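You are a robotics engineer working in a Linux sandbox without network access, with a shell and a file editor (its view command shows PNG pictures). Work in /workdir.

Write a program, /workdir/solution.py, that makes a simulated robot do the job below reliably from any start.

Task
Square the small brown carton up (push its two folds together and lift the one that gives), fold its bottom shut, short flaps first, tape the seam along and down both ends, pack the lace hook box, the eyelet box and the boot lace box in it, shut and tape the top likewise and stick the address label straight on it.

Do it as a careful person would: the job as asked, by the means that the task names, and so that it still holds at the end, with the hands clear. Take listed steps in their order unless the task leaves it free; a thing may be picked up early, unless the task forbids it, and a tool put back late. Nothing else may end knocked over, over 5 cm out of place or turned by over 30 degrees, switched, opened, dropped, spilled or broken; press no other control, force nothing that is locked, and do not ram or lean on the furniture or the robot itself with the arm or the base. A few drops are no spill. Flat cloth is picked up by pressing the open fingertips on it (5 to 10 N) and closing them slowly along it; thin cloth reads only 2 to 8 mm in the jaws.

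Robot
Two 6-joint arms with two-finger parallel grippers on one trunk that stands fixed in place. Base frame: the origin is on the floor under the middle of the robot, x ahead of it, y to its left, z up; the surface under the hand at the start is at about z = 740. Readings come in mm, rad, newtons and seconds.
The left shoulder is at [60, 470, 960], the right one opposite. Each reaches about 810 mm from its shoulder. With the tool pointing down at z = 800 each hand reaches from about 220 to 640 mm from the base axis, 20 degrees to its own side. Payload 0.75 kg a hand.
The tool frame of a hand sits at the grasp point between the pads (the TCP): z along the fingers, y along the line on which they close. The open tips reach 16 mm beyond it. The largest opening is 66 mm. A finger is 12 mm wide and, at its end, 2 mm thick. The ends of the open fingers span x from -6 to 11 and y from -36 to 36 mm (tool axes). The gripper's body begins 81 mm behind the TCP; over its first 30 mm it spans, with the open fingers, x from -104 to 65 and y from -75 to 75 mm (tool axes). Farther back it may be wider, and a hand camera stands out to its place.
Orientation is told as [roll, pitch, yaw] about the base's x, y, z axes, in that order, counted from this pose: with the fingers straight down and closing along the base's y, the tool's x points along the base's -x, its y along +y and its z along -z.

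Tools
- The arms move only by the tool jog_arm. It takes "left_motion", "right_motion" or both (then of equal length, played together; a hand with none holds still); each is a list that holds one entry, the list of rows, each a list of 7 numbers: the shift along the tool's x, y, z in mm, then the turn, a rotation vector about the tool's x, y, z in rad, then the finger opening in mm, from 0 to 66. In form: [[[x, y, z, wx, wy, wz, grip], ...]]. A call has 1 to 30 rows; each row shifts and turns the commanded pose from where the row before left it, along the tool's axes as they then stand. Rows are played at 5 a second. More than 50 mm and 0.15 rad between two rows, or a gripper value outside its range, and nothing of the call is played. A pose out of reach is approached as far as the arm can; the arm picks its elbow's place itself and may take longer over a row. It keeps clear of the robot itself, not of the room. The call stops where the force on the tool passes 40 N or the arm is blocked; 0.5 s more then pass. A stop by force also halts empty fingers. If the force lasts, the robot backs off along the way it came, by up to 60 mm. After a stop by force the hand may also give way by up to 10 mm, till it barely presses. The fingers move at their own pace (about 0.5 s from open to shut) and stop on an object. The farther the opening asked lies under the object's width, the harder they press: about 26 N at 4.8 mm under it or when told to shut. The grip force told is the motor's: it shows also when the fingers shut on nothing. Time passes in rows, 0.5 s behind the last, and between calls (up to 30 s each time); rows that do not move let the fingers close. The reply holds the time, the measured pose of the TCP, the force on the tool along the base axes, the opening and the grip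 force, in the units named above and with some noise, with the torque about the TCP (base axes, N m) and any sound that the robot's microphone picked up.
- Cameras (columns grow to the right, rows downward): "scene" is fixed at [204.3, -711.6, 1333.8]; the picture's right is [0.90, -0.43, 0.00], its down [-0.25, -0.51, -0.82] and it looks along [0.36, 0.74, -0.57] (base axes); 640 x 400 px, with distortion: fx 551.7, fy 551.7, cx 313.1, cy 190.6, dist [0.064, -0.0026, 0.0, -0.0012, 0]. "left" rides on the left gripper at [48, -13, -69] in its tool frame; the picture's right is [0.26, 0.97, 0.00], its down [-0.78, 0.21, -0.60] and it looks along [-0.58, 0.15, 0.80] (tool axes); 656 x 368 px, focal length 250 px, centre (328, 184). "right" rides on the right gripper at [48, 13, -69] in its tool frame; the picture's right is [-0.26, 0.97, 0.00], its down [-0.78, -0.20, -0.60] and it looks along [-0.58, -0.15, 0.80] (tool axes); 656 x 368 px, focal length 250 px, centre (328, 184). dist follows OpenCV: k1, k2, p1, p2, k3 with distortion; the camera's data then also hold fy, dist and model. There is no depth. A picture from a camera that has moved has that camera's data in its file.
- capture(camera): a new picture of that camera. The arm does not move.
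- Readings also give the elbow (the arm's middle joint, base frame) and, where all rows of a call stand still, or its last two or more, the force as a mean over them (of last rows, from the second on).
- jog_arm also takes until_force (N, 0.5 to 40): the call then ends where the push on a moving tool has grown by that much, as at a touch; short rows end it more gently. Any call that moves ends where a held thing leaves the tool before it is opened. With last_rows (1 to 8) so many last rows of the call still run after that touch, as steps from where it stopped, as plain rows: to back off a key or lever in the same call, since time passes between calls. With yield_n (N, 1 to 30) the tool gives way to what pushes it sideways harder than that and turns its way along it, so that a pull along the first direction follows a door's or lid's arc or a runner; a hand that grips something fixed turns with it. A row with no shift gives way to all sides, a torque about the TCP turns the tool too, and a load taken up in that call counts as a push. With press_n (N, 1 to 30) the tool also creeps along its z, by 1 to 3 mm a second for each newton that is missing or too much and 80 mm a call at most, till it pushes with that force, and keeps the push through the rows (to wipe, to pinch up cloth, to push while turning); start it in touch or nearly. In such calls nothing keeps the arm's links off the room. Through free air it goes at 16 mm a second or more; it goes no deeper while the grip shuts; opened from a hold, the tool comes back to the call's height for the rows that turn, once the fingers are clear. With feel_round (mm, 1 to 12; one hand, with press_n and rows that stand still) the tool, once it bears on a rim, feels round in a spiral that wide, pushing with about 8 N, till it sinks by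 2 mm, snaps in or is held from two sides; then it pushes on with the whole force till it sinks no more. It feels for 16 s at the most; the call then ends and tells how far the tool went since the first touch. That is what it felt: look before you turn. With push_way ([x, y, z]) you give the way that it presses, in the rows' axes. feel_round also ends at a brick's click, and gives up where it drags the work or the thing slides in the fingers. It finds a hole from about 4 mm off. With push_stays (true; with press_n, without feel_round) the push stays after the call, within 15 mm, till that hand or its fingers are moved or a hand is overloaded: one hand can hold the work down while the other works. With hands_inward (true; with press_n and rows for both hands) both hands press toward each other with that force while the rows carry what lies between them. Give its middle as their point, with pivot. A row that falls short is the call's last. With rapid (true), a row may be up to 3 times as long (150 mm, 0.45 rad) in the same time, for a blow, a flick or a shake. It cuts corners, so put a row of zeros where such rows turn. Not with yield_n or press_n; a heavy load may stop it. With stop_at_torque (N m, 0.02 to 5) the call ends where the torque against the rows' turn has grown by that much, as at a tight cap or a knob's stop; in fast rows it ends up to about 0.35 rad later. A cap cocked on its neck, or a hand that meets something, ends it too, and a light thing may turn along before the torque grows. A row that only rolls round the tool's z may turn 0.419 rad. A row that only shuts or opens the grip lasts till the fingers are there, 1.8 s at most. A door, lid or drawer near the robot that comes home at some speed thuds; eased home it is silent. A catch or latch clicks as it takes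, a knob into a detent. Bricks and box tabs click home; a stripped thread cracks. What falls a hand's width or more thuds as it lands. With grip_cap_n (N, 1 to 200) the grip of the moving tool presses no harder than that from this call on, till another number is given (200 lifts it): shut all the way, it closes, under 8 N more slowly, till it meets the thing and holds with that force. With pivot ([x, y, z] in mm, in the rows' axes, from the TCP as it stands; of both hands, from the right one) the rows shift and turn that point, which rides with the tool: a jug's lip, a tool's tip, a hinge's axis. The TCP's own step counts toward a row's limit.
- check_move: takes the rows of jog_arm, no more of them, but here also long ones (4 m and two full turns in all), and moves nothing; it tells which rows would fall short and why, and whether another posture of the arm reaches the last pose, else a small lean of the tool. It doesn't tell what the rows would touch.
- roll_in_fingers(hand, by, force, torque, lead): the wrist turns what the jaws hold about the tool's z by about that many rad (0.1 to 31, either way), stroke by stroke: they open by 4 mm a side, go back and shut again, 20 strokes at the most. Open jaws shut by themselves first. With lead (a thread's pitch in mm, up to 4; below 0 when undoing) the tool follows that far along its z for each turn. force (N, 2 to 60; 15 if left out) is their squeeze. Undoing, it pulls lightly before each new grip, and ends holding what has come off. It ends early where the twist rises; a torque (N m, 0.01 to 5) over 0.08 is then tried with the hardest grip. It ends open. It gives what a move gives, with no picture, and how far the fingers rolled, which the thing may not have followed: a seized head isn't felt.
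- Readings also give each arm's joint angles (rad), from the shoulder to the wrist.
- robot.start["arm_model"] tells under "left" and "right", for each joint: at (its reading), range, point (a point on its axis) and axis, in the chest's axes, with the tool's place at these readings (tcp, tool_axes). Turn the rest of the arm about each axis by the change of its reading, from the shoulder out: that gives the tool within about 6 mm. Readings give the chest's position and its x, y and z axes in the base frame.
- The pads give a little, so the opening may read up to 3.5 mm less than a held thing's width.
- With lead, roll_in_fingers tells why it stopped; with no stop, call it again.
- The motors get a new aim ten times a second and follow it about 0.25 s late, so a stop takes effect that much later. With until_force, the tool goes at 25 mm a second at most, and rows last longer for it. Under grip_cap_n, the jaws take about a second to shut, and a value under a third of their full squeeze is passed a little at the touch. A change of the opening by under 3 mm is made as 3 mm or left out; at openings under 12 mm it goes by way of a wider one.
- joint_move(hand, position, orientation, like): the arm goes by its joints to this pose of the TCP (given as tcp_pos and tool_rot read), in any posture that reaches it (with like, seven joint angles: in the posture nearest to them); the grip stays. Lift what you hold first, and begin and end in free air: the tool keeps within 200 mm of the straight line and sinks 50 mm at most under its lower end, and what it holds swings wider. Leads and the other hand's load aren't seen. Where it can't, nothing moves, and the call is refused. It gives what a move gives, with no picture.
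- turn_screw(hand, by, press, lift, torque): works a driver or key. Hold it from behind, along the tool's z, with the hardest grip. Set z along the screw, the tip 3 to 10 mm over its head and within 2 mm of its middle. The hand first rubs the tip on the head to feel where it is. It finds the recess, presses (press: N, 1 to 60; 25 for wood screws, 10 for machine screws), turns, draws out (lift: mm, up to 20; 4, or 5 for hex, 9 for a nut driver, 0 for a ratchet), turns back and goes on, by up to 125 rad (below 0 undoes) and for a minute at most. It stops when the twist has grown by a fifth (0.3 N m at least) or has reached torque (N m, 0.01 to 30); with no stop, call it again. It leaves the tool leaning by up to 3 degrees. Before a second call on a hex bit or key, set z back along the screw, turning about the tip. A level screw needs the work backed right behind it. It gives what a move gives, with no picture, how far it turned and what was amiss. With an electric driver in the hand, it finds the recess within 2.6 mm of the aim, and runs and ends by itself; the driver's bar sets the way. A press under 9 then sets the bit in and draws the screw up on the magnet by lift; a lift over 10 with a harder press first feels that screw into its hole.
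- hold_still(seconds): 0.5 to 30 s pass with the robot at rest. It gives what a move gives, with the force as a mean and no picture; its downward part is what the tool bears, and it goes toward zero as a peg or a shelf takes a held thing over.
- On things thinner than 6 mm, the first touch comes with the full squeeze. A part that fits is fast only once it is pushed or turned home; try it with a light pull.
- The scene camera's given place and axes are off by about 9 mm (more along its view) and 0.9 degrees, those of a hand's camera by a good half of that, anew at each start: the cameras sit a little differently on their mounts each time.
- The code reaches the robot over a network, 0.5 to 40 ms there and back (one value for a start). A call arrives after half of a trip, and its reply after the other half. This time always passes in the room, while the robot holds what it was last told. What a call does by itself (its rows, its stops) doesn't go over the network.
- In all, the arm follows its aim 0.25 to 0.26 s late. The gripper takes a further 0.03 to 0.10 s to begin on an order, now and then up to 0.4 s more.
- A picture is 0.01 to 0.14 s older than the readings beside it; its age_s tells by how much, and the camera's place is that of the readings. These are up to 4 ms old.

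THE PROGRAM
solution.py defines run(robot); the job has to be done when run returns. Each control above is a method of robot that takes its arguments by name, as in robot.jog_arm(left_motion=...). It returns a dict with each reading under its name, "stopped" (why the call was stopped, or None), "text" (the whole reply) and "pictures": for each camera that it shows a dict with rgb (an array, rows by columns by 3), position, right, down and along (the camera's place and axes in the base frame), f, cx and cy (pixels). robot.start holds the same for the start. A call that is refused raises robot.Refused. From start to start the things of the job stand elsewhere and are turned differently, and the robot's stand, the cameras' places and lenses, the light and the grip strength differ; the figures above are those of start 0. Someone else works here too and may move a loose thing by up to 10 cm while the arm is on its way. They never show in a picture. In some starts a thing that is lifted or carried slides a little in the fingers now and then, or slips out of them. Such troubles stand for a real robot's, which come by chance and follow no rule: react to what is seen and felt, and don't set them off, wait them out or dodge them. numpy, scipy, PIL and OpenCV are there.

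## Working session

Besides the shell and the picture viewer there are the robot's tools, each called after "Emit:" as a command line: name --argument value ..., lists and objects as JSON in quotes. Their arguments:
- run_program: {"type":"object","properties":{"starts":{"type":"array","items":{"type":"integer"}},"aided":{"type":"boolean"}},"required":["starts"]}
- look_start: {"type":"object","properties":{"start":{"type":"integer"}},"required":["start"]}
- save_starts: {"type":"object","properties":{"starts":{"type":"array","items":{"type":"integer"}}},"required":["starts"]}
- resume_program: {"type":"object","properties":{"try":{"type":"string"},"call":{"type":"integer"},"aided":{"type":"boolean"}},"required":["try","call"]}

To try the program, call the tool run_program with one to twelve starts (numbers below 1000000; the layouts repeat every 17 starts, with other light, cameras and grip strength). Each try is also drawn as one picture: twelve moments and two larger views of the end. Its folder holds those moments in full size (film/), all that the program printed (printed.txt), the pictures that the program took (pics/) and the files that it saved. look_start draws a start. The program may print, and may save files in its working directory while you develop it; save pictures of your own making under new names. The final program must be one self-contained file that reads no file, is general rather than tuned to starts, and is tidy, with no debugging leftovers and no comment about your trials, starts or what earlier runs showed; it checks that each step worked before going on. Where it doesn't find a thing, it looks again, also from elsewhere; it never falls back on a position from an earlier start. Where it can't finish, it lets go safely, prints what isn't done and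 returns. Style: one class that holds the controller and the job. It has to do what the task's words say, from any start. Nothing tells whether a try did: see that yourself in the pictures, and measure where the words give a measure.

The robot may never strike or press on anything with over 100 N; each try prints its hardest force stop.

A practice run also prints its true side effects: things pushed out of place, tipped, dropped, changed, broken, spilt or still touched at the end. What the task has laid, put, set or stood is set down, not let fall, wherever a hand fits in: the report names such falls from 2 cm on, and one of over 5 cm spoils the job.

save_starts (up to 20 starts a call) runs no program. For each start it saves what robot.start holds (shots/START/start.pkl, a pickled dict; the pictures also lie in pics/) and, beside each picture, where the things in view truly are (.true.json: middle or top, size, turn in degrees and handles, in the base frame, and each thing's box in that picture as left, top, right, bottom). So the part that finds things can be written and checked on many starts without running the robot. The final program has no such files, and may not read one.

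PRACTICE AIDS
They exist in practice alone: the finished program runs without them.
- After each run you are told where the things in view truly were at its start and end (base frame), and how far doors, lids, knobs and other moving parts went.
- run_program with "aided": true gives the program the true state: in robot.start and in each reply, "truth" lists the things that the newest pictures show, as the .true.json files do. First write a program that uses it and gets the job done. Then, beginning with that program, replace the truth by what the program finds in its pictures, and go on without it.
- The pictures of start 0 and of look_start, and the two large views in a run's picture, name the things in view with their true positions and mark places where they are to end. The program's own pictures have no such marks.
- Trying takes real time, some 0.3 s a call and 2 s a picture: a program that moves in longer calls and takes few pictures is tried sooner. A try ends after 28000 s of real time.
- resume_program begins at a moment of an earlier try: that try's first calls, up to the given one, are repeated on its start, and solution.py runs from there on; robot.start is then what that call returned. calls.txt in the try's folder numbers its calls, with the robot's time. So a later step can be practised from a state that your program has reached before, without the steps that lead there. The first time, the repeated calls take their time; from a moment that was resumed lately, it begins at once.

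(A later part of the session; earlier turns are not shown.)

```bash
cd /workdir && cat src/20_motion.py
```

```text
class Slipped(RuntimeError):
    """What the fingers held has left them."""


class CartonPacker:
    """The controller of both arms, the cameras, and the job."""

    def __init__(self, robot):
        self.robot, self.reply, self.heard = robot, robot.start, ''
        self.random = np.random.default_rng(0)
        self.things, self.mat_colour = {}, {}
        self.nominal = {}
        self.mount = {camera: np.zeros(6) for camera in ('scene', *SIDE)}
        self.arm = {hand: Record(offset=np.zeros(6), grip=66.0, tip=FINGERTIP, held=None, loads=[],
                                 spheres=np.zeros((0, 4))) for hand in SIDE}
        for hand in SIDE:
            self.resync(hand)

    # ------------------------------------------------------------------------------------------------ readings

    def call(self, control, **arguments):
        self.reply = getattr(self.robot, control)(**arguments)
        self.heard += ' '.join(line for line in self.reply['text'].split('\n') if 'heard' in line)
        return self.reply

    def read_pose(self, hand):
        axes = Rotation.from_euler('xyz', self.reply[hand + '_tool_rot']).as_matrix() @ DOWN
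        return np.array(self.reply[hand + '_tcp_pos']), axes

    def read_joints(self, hand, pose=None):
        """The joint readings, sharpened by the tool's pose, which is told more finely."""
        q = np.delete(self.reply[hand + '_joint angles'], 2)
        (p, axes), (read_p, read_axes) = forward(hand, q), pose or self.read_pose(hand)
        weight = 1 / np.repeat([0.15, 0.0005], 3)
        error = np.r_[read_p - p, rotvec(read_axes @ axes.T)] * weight
        system = np.vstack([jacobian(hand, q) * weight[:, None], np.eye(6) / 0.002])
        return q + np.linalg.lstsq(system, np.r_[error, np.zeros(6)], rcond=None)[0]

    def joints(self, hand):
        return self.read_joints(hand) + self.arm[hand].offset

    def pose(self, hand):
        """Where the tool truly is."""
        return forward(hand, self.joints(hand))

    def aim(self, hand):
        """Where the tool is meant to be."""
        return forward(hand, self.arm[hand].goal)

    def miss(self, hand):
        """The way from where the fingertips are meant to be to where they are."""
        (p, axes), (aim, aim_axes) = self.pose(hand), self.aim(hand)
        return p - aim + (axes - aim_axes) @ self.arm[hand].tip

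    def width(self, hand):
        return self.reply[hand + '_width']

    # -------------------------------------------------------------------------------------------------- motion

    def resync(self, hand):
        """Go on from where the arm is, as the robot does after a stop."""
        arm = self.arm[hand]
        arm.command, arm.goal, arm.adrift = self.read_pose(hand), self.joints(hand), True
        arm.sense, arm.bias, arm.push = np.zeros(6), np.zeros(6), np.zeros(3)

    def order(self, hand, q):
        """Take q as the arm's goal, and give the joint angles to command for it."""
        arm = self.arm[hand]
        arm.sense, arm.goal = np.clip(arm.sense + (q - arm.goal) / 0.004, -1, 1), q
        return q - arm.offset + arm.bias + give(hand, q, arm.sense, [(arm.tip, arm.push)] + arm.loads)

    def anchor(self, hand, q):
        """Go to q by an absolute move, after which the commanded pose is known exactly."""
        arm = self.arm[hand]
        arm.bias = np.zeros(6)
        command = self.order(hand, q)
        arm.command, arm.adrift = forward(hand, command), False
        try:
            self.call('joint_move', hand=hand, position=arm.command[0].tolist(), like=np.insert(command, 2, 0).tolist(),
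                      orientation=Rotation.from_matrix(arm.command[1] @ DOWN).as_euler('xyz').tolist())
        except self.robot.Refused:
            self.resync(hand)

    def follow(self, paths, pushes=None):
        """Play equally long joint paths, with the force that each tool is to exert at each step."""
        rows = {hand: [] for hand in paths}
        for i in range(len(next(iter(paths.values())))):
            ends = {}
            for hand, path in paths.items():
                if pushes:
                    self.arm[hand].push = pushes[hand][i]
                ends[hand] = forward(hand, self.order(hand, path[i]))
            count = max(len(between(self.arm[hand].command, end, 48, 8.3)) for hand, end in ends.items())
            for hand, end in ends.items():
                arm = self.arm[hand]
                for p, axes in divide(arm.command, end, count):
                    back = arm.command[1].T
                    rows[hand].append(np.r_[back @ (p - arm.command[0]), rotvec(back @ axes), arm.grip].tolist())
                    arm.command = p, axes
        for first in range(0, len(rows[hand]), 30):
            reply = self.call('jog_arm', **{hand + '_motion': [rows[hand][first:first + 30]] for hand in rows})
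            if reply['stopped'] or 'out of reach' in reply['text']:
                for hand in SIDE if 'measured one' in reply['text'] else rows:
                    self.resync(hand)
                cause = reply['stopped'] or 'out of reach'
                raise (Slipped if 'left the tool' in cause else RuntimeError)(f'the move was stopped ({cause})')

    def play(self, **poses):
        """Pass through equally long lists of poses."""
        paths = {}
        for hand, way in poses.items():
            now = self.arm[hand].goal
            paths[hand] = path = inverse(hand, way, np.sign(now[4]))
            if not (self.reserve(hand, path).min() > 0 and np.abs(np.diff([now, *path], axis=0)).max() < 0.9):
                raise RuntimeError(f'the {hand} arm cannot reach its place')
        self.follow(paths, {hand: [pose[2] if len(pose) > 2 else np.zeros(3) for pose in way]
                            for hand, way in poses.items()})

    def move(self, step=25, rows=1, **targets):
        """Go straight to the poses, by at most this step a row, and change the push evenly on the way."""
        count = max(rows, *(len(between(self.aim(hand), pose, step)) for hand, pose in targets.items()))
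        ways = {}
        for hand, pose in targets.items():
            pushes = np.linspace(self.arm[hand].push, pose[2] if len(pose) > 2 else np.zeros(3), count + 1)[1:]
            ways[hand] = [(*at, push) for at, push in zip(divide(self.aim(hand), pose, count), pushes)]
        self.play(**ways)

    def nudge(self, hand, by, step=25):
        self.move(step, **{hand: shifted(self.aim(hand), by)})

    def settle(self, *hands, within=1.5):
        """In free air: trim the command till the joints are at their goal."""
        for _ in range(3):
            errors = {hand: self.arm[hand].goal - self.joints(hand) for hand in hands}
            off = [hand for hand in hands if np.linalg.norm(self.miss(hand)) > within or np.abs(errors[hand]).max() > 0.012]
            if not off:
                return
            for hand in off:
                arm, error = self.arm[hand], errors[hand]
                large = np.abs(error) > within / 1000
                arm.bias = np.clip(arm.bias + 0.8 * error * large, -0.05, 0.05)
                arm.sense = np.where(large, arm.sense + 0.7 * (np.sign(error) - arm.sense), arm.sense)
            self.follow({hand: [self.arm[hand].goal] for hand in off})

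    def set_down(self, hand, rest, above=20):
        """From this far above a pose, lower the hand till its load stands, or a little below the pose."""
        self.move(15, **{hand: shifted(rest, above * Z)})
        self.settle(hand)
        for height in range(above - 8, -6, -4):
            self.move(4, **{hand: shifted(rest, height * Z)})
            if self.miss(hand)[2] > 5:
                return self.move(4, **{hand: shifted(rest, (height + 3) * Z)})

    def fingers(self, hand, opening):
        """Open or shut the fingers, and give the width at which they end."""
        self.arm[hand].grip = float(opening)
        with suppress(Slipped):
            self.follow({hand: [self.arm[hand].goal] * 4})
        return self.width(hand)

    def wait(self, seconds):
        return self.call('hold_still', seconds=seconds)

    # ------------------------------------------------------------------------------------------------ planning

    def spheres(self, hand, path, opening):
        """Middles and radii of spheres that cover the arm (the first ten), its hand and its load along a path."""
        links = chain(hand, path)
        finger = FINGER_SPHERES + [0, opening / 2, 0, 0]
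        local = np.vstack([finger, finger * [1, -1, 1, 1], HAND_SPHERES, self.arm[hand].spheres])
        upper = [shoulder(hand) + (links.elbow - shoulder(hand)) * t for t in (0, 0.33, 0.66, 1)]
        fore = [links.elbow + (links.wrist - links.elbow) * t for t in (0.2, 0.4, 0.55, 0.7, 0.85, 1)]
        carried = links.tcp[:, None] + local[:, :3] @ links.axes.transpose(0, 2, 1)
        return np.concatenate([np.stack(upper + fore, 1), carried], 1), np.r_[62, [42] * 3, [35] * 6, local[:, 3]]

    def obstacles(self, ignore=()):
        """Upright boxes (middles, half sizes, axes) round the room's fixtures and the parts of all known things."""
        boxes = [(middle, half, np.eye(3)) for middle, half in ROOM['table' in ignore:]]
        for name, thing in self.things.items():
            if name not in ignore:
                axes = yawed(thing.at[2])
                for part in (thing.bulk or thing.shape)(thing.at):
                    low, high = (part @ axes).min(0), (part @ axes).max(0)
                    boxes.append((axes @ (low + high) / 2, (high - low) / 2, axes))
        arms = {hand: self.spheres(hand, arm.goal[None], arm.grip) for hand, arm in self.arm.items()
                if hand not in ignore}
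        return Record(boxes=[np.array(column) for column in zip(*boxes)], arms=arms)

    def reserve(self, hand, path):
        """At each step of a path, by how much the joint that is nearest to a limit could still turn."""
        readings = path - self.arm[hand].offset
        return np.minimum(readings - JOINT_LOW, JOINT_HIGH - readings).min(1)

    def room(self, hand, path, obstacles, opening=None):
        """The clearance at each step of a joint path; nearness to a joint's limit counts as want of room."""
        points, radii = self.spheres(hand, path, self.arm[hand].grip if opening is None else opening)
        rooms = [(gaps(points[:, 2:], obstacles.boxes) - radii[2:]).min(1)]

        def apart(a, a_radii, b, b_radii):
            return (np.linalg.norm(a[:, :, None] - b[:, None], axis=3) - a_radii[:, None] - b_radii).min((1, 2))

        rooms += [apart(points, radii, *arm) for name, arm in obstacles.arms.items() if name != hand]
        rooms.append(apart(points[:, 10:], radii[10:], points[:, :7], radii[:7]))
        rooms.append(300 * self.reserve(hand, path) - 8)
        stretch = np.linalg.norm(points[:, 9] - shoulder(hand), axis=1)
        rooms += [stretch - 125, 2 * (602 - stretch)]
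        return np.nan_to_num(np.min(rooms, 0), nan=-1000)

    def leeway(self, name, parts, fixtures=True):
        """How far these parts of a thing keep from the other things, the room's fixtures and the table's edge."""
        points, boxes = dots(parts), self.obstacles((name, *SIDE)).boxes
        room = gaps(points, [column[1 if fixtures else len(ROOM):] for column in boxes]).min()
        return min(room, points[:, 0].min() - 185) if fixtures else room

    def choose(self, hand, options, ignore=(), opening=None, enough=12):
        """Of (choice, poses) in order of liking, the first that has room all along, else the roomiest.

        Gives the choice, the joint angles for its first pose, and its least room.
        """
        obstacles, best = self.obstacles(ignore), Record(room=-np.inf, choice=None)
        for choice, poses in options:
            way = poses[:1] + [pose for a, b in zip(poses, poses[1:]) for pose in between(a, b)]
            paths = [inverse(hand, way, bend) for bend in (1, -1)]
            for path in sorted(paths, key=lambda path: np.abs(path[:, [3, 5]]).max(0).sum()):
                if self.reserve(hand, path).min() > 0:
                    room = min(self.room(hand, path, obstacles, opening).min(), 200 * np.abs(path[:, 4]).min() - 25)
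                    if room > best.room + 2:
                        best = Record(choice=choice, start=path[0], end=path[-1], room=room)
                    if best.room >= enough:
                        return best
        return best

    def prepare(self, hand, options, ignore=(), opening=None, enough=12):
        """Choose among the options and go to the first pose of the chosen one."""
        best = self.choose(hand, options, ignore, opening, enough)
        if best.room < -3:
            raise RuntimeError(f'there is no room for the {hand} hand')
        self.travel(hand, best.start, opening)
        return best.choice

    def route(self, hand, goal, opening, first=0, margin=18):
        """A joint path to the goal that keeps clear of everything: straight, or by way of random detours."""
        start, obstacles = self.arm[hand].goal, self.obstacles()
        ends = self.room(hand, np.array([start, goal]), obstacles, opening)
        found = []
        for attempt in range(first, 900):
            if found and (attempt == 1 or attempt > 60):
                break
            vias = self.detour(hand, start, goal, attempt)
            path = np.vstack([joint_line(a, b) for a, b in zip([start] + vias, vias + [goal])])
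            if (found and len(path) >= len(found[-1])) or (first and not vias):
                continue
            steps = np.arange(len(path))
            need = np.minimum(margin - attempt / 70, np.minimum(ends[0] + steps, ends[1] + steps[::-1]) - 1)
            if (self.room(hand, path, obstacles, opening) >= need).all():
                found.append(path)
        if not found:
            raise RuntimeError(f'there is no free way for the {hand} arm')
        return found[-1]

    def detour(self, hand, start, goal, attempt):
        """Via points for a route: none at first, then above its ends and off its middle, ever farther."""
        if attempt == 0:
            return []
        scale, vias = min(1.0, 0.3 + attempt / 200), []
        for q in (start, goal):
            lift = (Z + self.random.normal(0, 0.4, 3)) * self.random.uniform(0, 220) * scale
            vias.append(inverse(hand, [shifted(forward(hand, q), lift)], np.sign(q[4]))[0])
        middle = (vias[0] + vias[1]) / 2 + scale * self.random.normal([0, -0.3, 0, 0, 0, 0], [0.3, 0.4, 0.4, 1, 1, 1])
        return [via for via in (vias[0], middle, vias[1]) if self.random.random() < 0.6 and np.isfinite(via).all()]

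    def travel(self, hand, goal, opening=None):
        """Go to these joint angles round all that is in the way, and set the fingers meanwhile."""
        arm = self.arm[hand]
        for attempt in range(4):
            path = self.route(hand, goal, max(arm.grip, opening or 0), attempt)
            if arm.adrift and self.room(hand, arm.goal[None], self.obstacles())[0] > 15:
                self.anchor(hand, path[0])
            arm.grip = arm.grip if opening is None else float(opening)
            arm.bias, arm.push = np.zeros(6), np.zeros(3)
            try:
                self.sweep(hand, np.vstack([path, goal]))
            except RuntimeError as trouble:
                if 'out of reach' not in str(trouble):
                    raise
            if np.abs(self.joints(hand) - goal).max() < 0.2 and not (attempt == 0 and arm.adrift):
                return
            self.resync(hand)
        raise RuntimeError(f'the {hand} arm did not get to its place')

    def sweep(self, hand, path):
        """Follow a joint path; where the wrist is nearly straight, rows are ambiguous, so go by the joints there."""
        straight = np.abs(np.r_[self.arm[hand].goal[4], path[:, 4]] - self.arm[hand].offset[4]) < 0.25
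        straight = straight[1:] | straight[:-1]
        for part in np.split(np.arange(len(path)), np.flatnonzero(np.diff(straight)) + 1):
            if straight[part[0]]:
                for i in part[::-5][::-1]:
                    self.anchor(hand, path[i])
            else:
                self.follow({hand: path[part]})

    def withdraw(self, hand, distance=110):
        """Draw the hand away from what it is at, by the roomiest straight way."""
        pose, obstacles, bend = self.aim(hand), self.obstacles(), np.sign(self.arm[hand].goal[4])
        ways = [divide(pose, shifted(pose, distance * unit(up * Z - back * pose[1][:, 2])), 6)
                for up, back in ((1, 0), (1, 1), (0, 1))]
        rooms = [np.minimum(self.room(hand, inverse(hand, way, bend), obstacles), 20).sum() for way in ways]
        self.play(**{hand: ways[np.argmax(rooms)]})

    def park(self, hand):
        """Take a hand out of the way, high up on its own side and out of the scene camera's line of sight."""
        spots = np.array([[waist, lean, elbow, 0, 1.2, 0] for waist in (0, -0.4, -0.8)
                          for lean, elbow in ((-0.45, 1.9), (-1.0, 2.4))])
        sight = np.linspace(self.nominal['scene'][0], (400, -150, 820), 20)
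        off_sight = np.linalg.norm(self.spheres(hand, spots, 66)[0][:, 3:, None] - sight, axis=3).min((1, 2))
        merit = np.minimum(off_sight, 170) + 10 * np.minimum(self.room(hand, spots, self.obstacles()), 30)
        self.travel(hand, spots[merit.argmax()])
```

```bash
cd /workdir && cat src/30_vision.py src/40_survey.py
```

```text
    # -------------------------------------------------------------------------------------------------- pictures

    def snap(self, camera):
        """A new picture, freed of distortion and of the camera's colour cast."""
        picture = self.robot.capture(camera=camera)['pictures'][camera]
        rgb = picture['rgb']
        place = picture['position'], np.c_[picture['right'], picture['down'], picture['along']]
        view = Record(camera=camera, f=picture['f'], centre=np.array([picture['cx'], picture['cy']]), scores={},
                      weight=1.0 if camera in SIDE else 0.35)
        if 'dist' in picture:
            matrix = np.array([[view.f, 0, picture['cx']], [0, picture['fy'], picture['cy']], [0, 0, 1]])
            rgb = cv2.undistort(rgb, matrix, np.array(picture['dist']), None, matrix * [1, view.f / picture['fy'], 1])
        if camera in SIDE:
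            p, axes = self.read_pose(camera)
            point, turned = self.nominal.setdefault(camera, (axes.T @ (place[0] - p), axes.T @ place[1]))
            view.q = self.read_joints(camera, tip_at(place[0], place[1] @ turned.T, point))
        self.nominal.setdefault(camera, place)
        smooth = cv2.GaussianBlur(rgb.astype(np.float32), (0, 0), 0.8) + 4
        view.chroma, view.bright = np.log(smooth[..., [0, 2]] / smooth[..., [1]]), smooth.max(2)
        mat = (view.chroma[..., 0] < -0.1) & (view.chroma[..., 1] < 0.05) & (view.bright > 60) & (view.bright < 250)
        known = self.mat_colour.setdefault(camera, [])
        view.white = 1.2 * np.median(view.bright[mat]) if mat.mean() > 0.03 else 190
        if mat.mean() > 0.03:
            known.append(np.median(view.chroma[mat], 0))
        view.chroma -= np.median(known, 0) if known else (-0.25, -0.2)
        return view

    def lens(self, view):
        """Where the camera truly was, and its axes."""
        mount, (p, axes) = self.mount[view.camera], self.nominal[view.camera]
        p, axes = p + mount[:3], turn(mount[3:]) @ axes
        if view.camera == 'scene':
            return p, axes
        tcp, tool = forward(view.camera, view.q + self.arm[view.camera].offset)
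        return tcp + tool @ p, tool @ axes

    @staticmethod
    def project(view, lens, points):
        local = (points - lens[0]) @ lens[1]
        return view.centre + view.f * local[..., :2] / np.maximum(local[..., 2:], 1)

    @staticmethod
    def evidence(view, colours):
        """For each pixel: 1 where it has one of the colours, -1 where it has not, 0 where the dark robot may be."""
        if colours not in view.scores:
            away = {name: np.min([np.hypot(view.chroma[..., 0] - a, view.chroma[..., 1] - b) for a, b in shades], 0)
                    for name, shades in COLOURS.items()}
            light, score = view.bright / view.white, -1

            def nearness(names):
                own, rest = ([away[name] for name in away if (name in names) == wanted] for wanted in (True, False))
                return np.clip((np.min(rest, 0) - np.min(own, 0)) / 0.25, -1, 1)

            grey = nearness({'white'})
            if set(colours) - {'white'}:
                score = nearness(set(colours) - {'white'}) * np.clip((view.bright - 32) / 22, 0, 1)
                score *= np.where(grey > 0, np.clip(10 * light - 4.5, 0, 1), 1)
            if 'white' in colours:
                score = np.maximum(score, np.minimum(grey, np.clip((light - 0.92) / 0.2, -1, 1)))
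            view.scores[colours] = score.astype(np.float32)
        return view.scores[colours]

    def outlines(self, view, lens, parts):
        """The outline of each part in the picture, and each of its corners as a mix of the part's points."""
        found = []
        for part in parts:
            depth, mix = (part - lens[0]) @ lens[1][:, 2] - 12, np.eye(len(part))
            if depth.min() < 0:
                i, j = np.nonzero((depth[:, None] >= 0) & (depth < 0))
                t = (depth[i] / (depth[i] - depth[j]))[:, None]
                mix = np.vstack([mix[depth >= 0], mix[i] * (1 - t) + mix[j] * t])
            pixels = self.project(view, lens, mix @ part).astype(np.float32)
            hull = cv2.convexHull(pixels, returnPoints=False)[:, 0] if len(mix) else []
            found.append((pixels[hull], mix[hull]))
        return found

    @staticmethod
    def silhouette(view, outlines):
        mask = np.zeros(view.bright.shape, np.uint8)
        for pixels, _ in outlines:
            if len(pixels):
                cv2.fillConvexPoly(mask, np.round(pixels * 8).astype(np.int32), 1, shift=3)
        return mask

    def share(self, views, colours, parts):
        """Of the pixels in which the parts should show, the share that has the colours."""
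        scores = np.concatenate([self.evidence(view, colours)[self.silhouette(
            view, self.outlines(view, self.lens(view), parts)) > 0] for view in views])
        return (scores > 0.3).sum() / max(20, (np.abs(scores) > 0.3).sum())

    def edges(self, view, colours, parts, reach):
        """Pair points on the silhouette's rim with the picture's edges within this many pixels of them."""
        lens, points = self.lens(view), np.vstack(parts)
        outlines, first, mixes, normals = self.outlines(view, lens, parts), 0, [np.zeros((0, len(points)))], [[0, 0]]
        for part, (pixels, mix) in zip(parts, outlines):
            for i in range(len(pixels)):
                side = pixels[i] - pixels[i - 1]
                count = int(min(np.hypot(*side) / 5 + 0.6, 70))
                t = (np.arange(count)[:, None] + 0.5) / max(count, 1)
                mixes.append(np.zeros((count, len(points))))
                mixes[-1][:, first:first + len(part)] = mix[i - 1] * (1 - t) + mix[i] * t
                normals += [np.array([side[1], -side[0]]) / (np.hypot(*side) + 1e-9)] * count
            first += len(part)
        mix, normal = np.vstack(mixes), np.reshape(normals[1:], (-1, 2))
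        pixel = self.project(view, lens, mix @ points)
        rim = map_coordinates(self.silhouette(view, outlines), (pixel + 1.8 * normal).T[::-1], order=0, cval=1) == 0
        mix, normal, pixel = mix[rim], normal[rim], pixel[rim]
        offsets = np.arange(-reach - 3, reach + 3.1, 0.5)
        line = pixel[:, None] + normal[:, None] * offsets[:, None]
        profile = map_coordinates(self.evidence(view, colours), line.T[::-1], order=1).T
        window = np.lib.stride_tricks.sliding_window_view(profile, 13, axis=1)
        inner, outer = window[..., :5].mean(2), window[..., 8:].mean(2)
        fall = np.minimum(inner, -outer)
        best = (fall - 0.25 * np.abs(offsets[6:-6]) / reach - 0.3 * np.abs(window[..., 6])).argmax(1)
        each = np.arange(len(best))
        good = fall[each, best] > 0.4
        crossing = offsets[6 + best] + 0.25 * np.clip(window[each, best, 2:11].sum(1), -4, 4)
        middle = window[:, window.shape[1] // 2]
        in_sight = good | (np.minimum(np.abs(middle[:, 1]), np.abs(middle[:, 11])) > 0.5)
        return Record(view=view, mix=mix[good], normal=normal[good], in_sight=in_sight.sum(),
                      level=((pixel * normal).sum(1) + crossing)[good])

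    def slips(self, edges, parts):
        """By how many pixels the rim of the parts lies off each edge."""
        pixels = self.project(edges.view, self.lens(edges.view), edges.mix @ np.vstack(parts))
        return (pixels * edges.normal).sum(1) - edges.level

    def align(self, views, colours, shape, guess, spread, reaches):
        """Fit a shape's parameters to the edges; gives them, and the share of the rim in sight that lies on one."""
        free, at = np.flatnonzero(spread), np.array(guess, float)
        scale = np.array(spread, float)[free]

        def residuals(values):
            at[free] = values
            parts = shape(at)
            slips = [self.slips(edges, parts) * edges.view.weight / max(1, reach / 5) for edges in paired]
            soft = np.concatenate(slips)
            return np.r_[np.sign(soft) * np.sqrt(np.log1p(soft ** 2)), 2 * (values - np.take(guess, free)) / scale]

        for reach in reaches:
            paired = [self.edges(view, colours, shape(at), reach) for view in views]
            at[free] = least_squares(residuals, at[free].copy(), x_scale=scale, diff_step=None, max_nfev=12).x
        close = sum((np.abs(self.slips(edges, shape(at))) < 2).sum() * edges.view.weight for edges in paired)
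        return at, close / max(25, sum(edges.in_sight * edges.view.weight for edges in paired))

    def climb(self, views, colours, shape, guess, spread):
        """Shift a shape's parameters step by step till it covers as much of its colours as it can."""
        lenses = [self.lens(view) for view in views]

        def cover(at):
            parts = shape(at)
            return sum(view.weight * float(np.vdot(self.evidence(view, colours), self.silhouette(
                view, self.outlines(view, lens, parts)))) for view, lens in zip(views, lenses))

        at, best = np.array(guess, float), cover(guess)
        for size in (1, 0.5, 0.25, 0.12, 0.06):
            for _ in range(8):
                before = best
                for i, sign in product(np.flatnonzero(spread), (1, -1)):
                    trial = at + np.eye(len(at))[i] * sign * size * spread[i]
                    value = cover(trial)
                    if value > best + 15 * size:
                        at, best = trial, value
                if best == before:
                    break
        return at

    def plan_view(self, views, colours, z):
        """The evidence as it falls on a level plane over the table, in cells of 5 mm; also the cells' places."""
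        cells = np.stack(np.meshgrid(np.arange(160, 720, 5.0), np.arange(-800, 520, 5.0), [z], indexing='ij'), 3)[:, :, 0]
        seen = np.array([map_coordinates(self.evidence(view, colours), self.project(
            view, self.lens(view), cells).T[::-1], order=1).T for view in views])
        return seen.sum(0) / np.maximum(np.abs(seen).sum(0), 1), cells

    def scan(self, views, thing):
        """Search the table for the place and yaw at which a thing that shows all the marking colours fits best."""
        z = min(np.vstack(thing.shape(thing.at))[:, 2].max() - 3, TABLE + 80)
        seen, cells = self.plan_view(views, thing.colours, z)
        marked = [np.maximum(self.plan_view(views, (mark,), z)[0], 0) for mark in thing.marks]
        best = -np.inf, thing.at
        for yaw in thing.yaws:
            inside = np.zeros((121, 121), np.uint8)
            for part in thing.shape(np.r_[0, 0, yaw, thing.at[3:]]):
                cv2.fillConvexPoly(inside, cv2.convexHull(np.round(part[:, 1::-1] / 5 + 60).astype(np.int32)), 1)
            near = cv2.dilate(inside, np.ones((7, 7), np.uint8))
            match = cv2.filter2D(seen, -1, 1.5 * inside - 0.5 * near, borderType=cv2.BORDER_CONSTANT)
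            for mark in marked:
                match *= np.minimum(1, cv2.filter2D(mark, -1, near / (0.15 * inside.sum())))
            if match.max() > best[0]:
                best = match.max(), np.r_[cells.reshape(-1, 3)[match.argmax(), :2], yaw, thing.at[3:]]
        return best[1]

    def measure(self, views, thing, guess):
        """Fit a thing to the views, starting from a guess; gives the fit and its support."""
        rough = self.climb(views, thing.colours, thing.shape, guess, thing.spread)
        return self.align(views, thing.colours, thing.shape, rough, thing.spread, (7, 4, 3))

    def vantage(self, hand, target, azimuth, dip, distance, roll=0):
        """The pose from which the hand's camera sees the target in this direction, clear of the fingers."""
        axes = pointing(azimuth, dip, roll) @ spin(1, np.radians(14))
        return tip_at(target - distance * pointing(azimuth, dip)[:, 2], axes, np.array([48, 13 * SIDE[hand], -69]))

    def peek(self, hand, target, azimuth, dip, distance):
        """A picture of the target from as near to this direction and distance as the arm gets."""
        changes = product((0, 15, -15, 35, -35, 60, -60, 90, -90), (0, 12, -12, 25, -25), (0, 40, -40, 90, 160),
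                          (0, 30, -30, 70, -70))
        ranked = sorted(changes, key=lambda change: np.abs(change) @ [1, 1.2, 0.35, 0.5])
        self.prepare(hand, ((None, [self.vantage(hand, target, azimuth + a, dip + b, distance + c, roll)])
                            for a, b, c, roll in ranked), enough=20)
        return self.snap(hand)

    # ---------------------------------------------------------------------------------------------------- survey

    def calibration_poses(self, hand, count):
        """Joint angles, as different from each other as can be, at which the hand's camera sees the flat carton."""
        carton, obstacles, usable = self.things['carton'].at, self.obstacles(), []
        for _ in range(2500):
            target = np.r_[carton[:2], TABLE] + yawed(carton[2]) @ self.random.uniform([-70, -80, 0], [210, 80, 0])
            pose = self.vantage(hand, target, *self.random.uniform([-180, 35, 200, -180], [180, 90, 430, 180]))
            q = inverse(hand, [pose], self.random.choice([1, -1]))
            if np.isfinite(q).all() and abs(q[0, 4]) > 0.3 and self.room(hand, q, obstacles)[0] > 25:
                usable.append(q[0])
        usable, chosen = np.array(usable), [self.arm[hand].goal]
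        for _ in range(count):
            nearest = np.linalg.norm((usable[:, None] - chosen) * [2, 2, 2, 1, 1.5, 1], axis=2).min(1)
            chosen.append(usable[nearest.argmax()])
        for i in range(1, count):
            chosen[i:] = sorted(chosen[i:], key=lambda q: len(joint_line(chosen[i - 1], q)))
        return chosen[1:]

    def calibrate(self, views):
        """Find the joints' offsets and the cameras' mounts from views of the flat carton; gives the fit's support."""
        carton = self.things['carton']

        def shape(values):
            self.mount = dict(zip(self.mount, values[3:21].reshape(3, 6).copy()))
            for hand, offset in zip(SIDE, np.radians(values[21:]).reshape(2, 6)):
                arm = self.arm[hand]
                arm.goal, arm.offset = arm.goal + offset - arm.offset, offset
            return carton.shape(np.r_[values[:3], carton.at[3]])

        spread = [40, 40, 8] + [15, 15, 15, 1.5, 1.5, 1.5] + [12, 12, 12, 1, 1, 1] * 2 + [2, 1, 1, 5, 5, 5] * 2
        values, support = self.align(views, carton.colours, shape, np.r_[carton.at[:3], np.zeros(30)], spread,
                                     (45, 30, 20, 12, 7, 4, 3))
        shape(values)
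        carton.at[:3] = values[:3]
        return support

    def overview(self, hand, spread=0):
        """Pictures of a hand's half of the table, taken from a little elsewhere if a spread is given."""
        side, views = SIDE[hand], []
        for x, y in product((320, 490), [170 if hand == 'left' else -500]):
            target = np.r_[[x, y] + self.random.normal(0, spread, 2), TABLE + 30]
            views.append(self.peek(hand, target, side * self.random.normal(12, spread), 70, 370))
        return views

    def add(self, name, shape, at, marks=(), more=(), spread=(12, 12, 8, 0), yaws=range(-90, 90, 10), bulk=None):
        """Enter a thing: its shape, the parameters of that and their spread, its colours, and what it fills."""
        self.things[name] = Record(shape=shape, at=np.array(at, float), spread=spread, marks=marks, colours=marks + more,
                                   yaws=yaws, bulk=bulk)
        return self.things[name]

    def recognise(self, name, views, guess):
        """Fit a thing to the views from this guess on, and take the fit if they bear it out."""
        thing = self.things[name]
        at, support = self.measure(views, thing, guess)
        if support > 0.45 and self.share(views, thing.colours, thing.shape(at)) > 0.6:
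            thing.at = at
        return thing.at is at

    def find(self, name, views, hand):
        """Search the table for a thing; if these views do not show it well, look again from elsewhere."""
        for attempt in range(4):
            if self.recognise(name, views, self.scan(views, self.things[name])):
                return
            views = self.overview(hand, 40) + (self.overview(other(hand), 40) if attempt else [])
        raise RuntimeError(f'the {name} was not found')

    def refresh(self, name, views, hand):
        """Measure a thing anew, or search for it if it has gone; gives how far it is from where it was thought."""
        thing = self.things[name]
        before = thing.at
        if not self.recognise(name, views, before):
            self.find(name, views, hand)
        return np.linalg.norm(thing.at[:2] - before[:2]) + 1.5 * abs(wrap(thing.at[2] - before[2], 180))

    def inspect(self, name, *hands, dip=50, distance=380):
        """Measure a thing with these hands' cameras and the scene camera; gives the views."""
        middle, views = np.vstack(self.things[name].shape(self.things[name].at)).mean(0), []
        for hand in hands:
            views.append(self.peek(hand, middle, bearing(middle - shoulder(hand)), dip, distance))
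            self.park(hand)
        views.append(self.snap('scene'))
        self.refresh(name, views, hands[0])
        return views

    def reach_for(self, hand, name, way, choices, opening, ignore=()):
        """Go to the start of the best way to a thing, and again as long as it is then seen elsewhere; gives the way."""
        for _ in range(4):
            choice = self.prepare(hand, ((choice, way(*choice)) for choice in choices), (name, *ignore), opening)
            goal = self.arm[hand].goal
            if self.refresh(name, [self.snap(hand)], hand) < 15 and self.arm[hand].goal is goal:
                return way(*choice)
        raise RuntimeError(f'the {name} does not stay in its place')

    def survey(self):
        """Calibrate on the flat carton, then find everything else."""
        self.add('unknown', resting([block((520, 1400, 85))]), (450, -100, 0, TABLE))
        for camera in self.mount:
            self.snap(camera)
        for hand in SIDE:
            self.park(hand)
        carton = self.add('carton', lying_carton, (400, 0, 0, 2), ('card',), ('amber',), yaws=range(-175, 0, 5))
        for _ in range(3):
            views = [self.snap('scene')]
            self.find('carton', views, 'right')
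            for hand in SIDE:
                for q in self.calibration_poses(hand, 11):
                    with suppress(RuntimeError):
                        self.travel(hand, q)
                        views.append(self.snap(hand))
                self.park(hand)
            views.append(self.snap('scene'))
            before, after = (self.measure([view], carton, carton.at)[0] for view in (views[0], views[-1]))
            if np.abs(before - after).max() < 4 and self.calibrate(views[:-1]) > 0.7:
                break
        else:
            raise RuntimeError('the cameras could not be calibrated')
        left, right = self.overview('left') + views[-1:], self.overview('right') + views[-1:]
        for name, (colour, size) in GOODS.items():
            self.add(name, resting([block(size)]), (400, 0, 0, TABLE + BOARD[2]), (colour, 'white'))
            self.find(name, left, 'left')
        board = self.add('board', resting([block(BOARD)]), (400, 0, 0, TABLE), ('card',))
        board.at = self.measure(left, board, np.r_[self.things['eyelet box'].at[:3], TABLE])[0]
        self.add('label', resting([block(LABEL)]), (400, 0, 0, TABLE + FEEDER[2]), ('white',),
                 bulk=resting([block(LABEL), block(FEEDER, 25) - Z * FEEDER[2]]))
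        self.find('label', left, 'left')
        self.add('tape gun', resting(GUN_BODY[:2]), (400, 0, 0, TABLE + 29), ('red', 'amber'), ('cloth',),
                 yaws=range(-180, 180, 10), bulk=resting(GUN_BODY))
        self.find('tape gun', right, 'right')
        del self.things['unknown']
```

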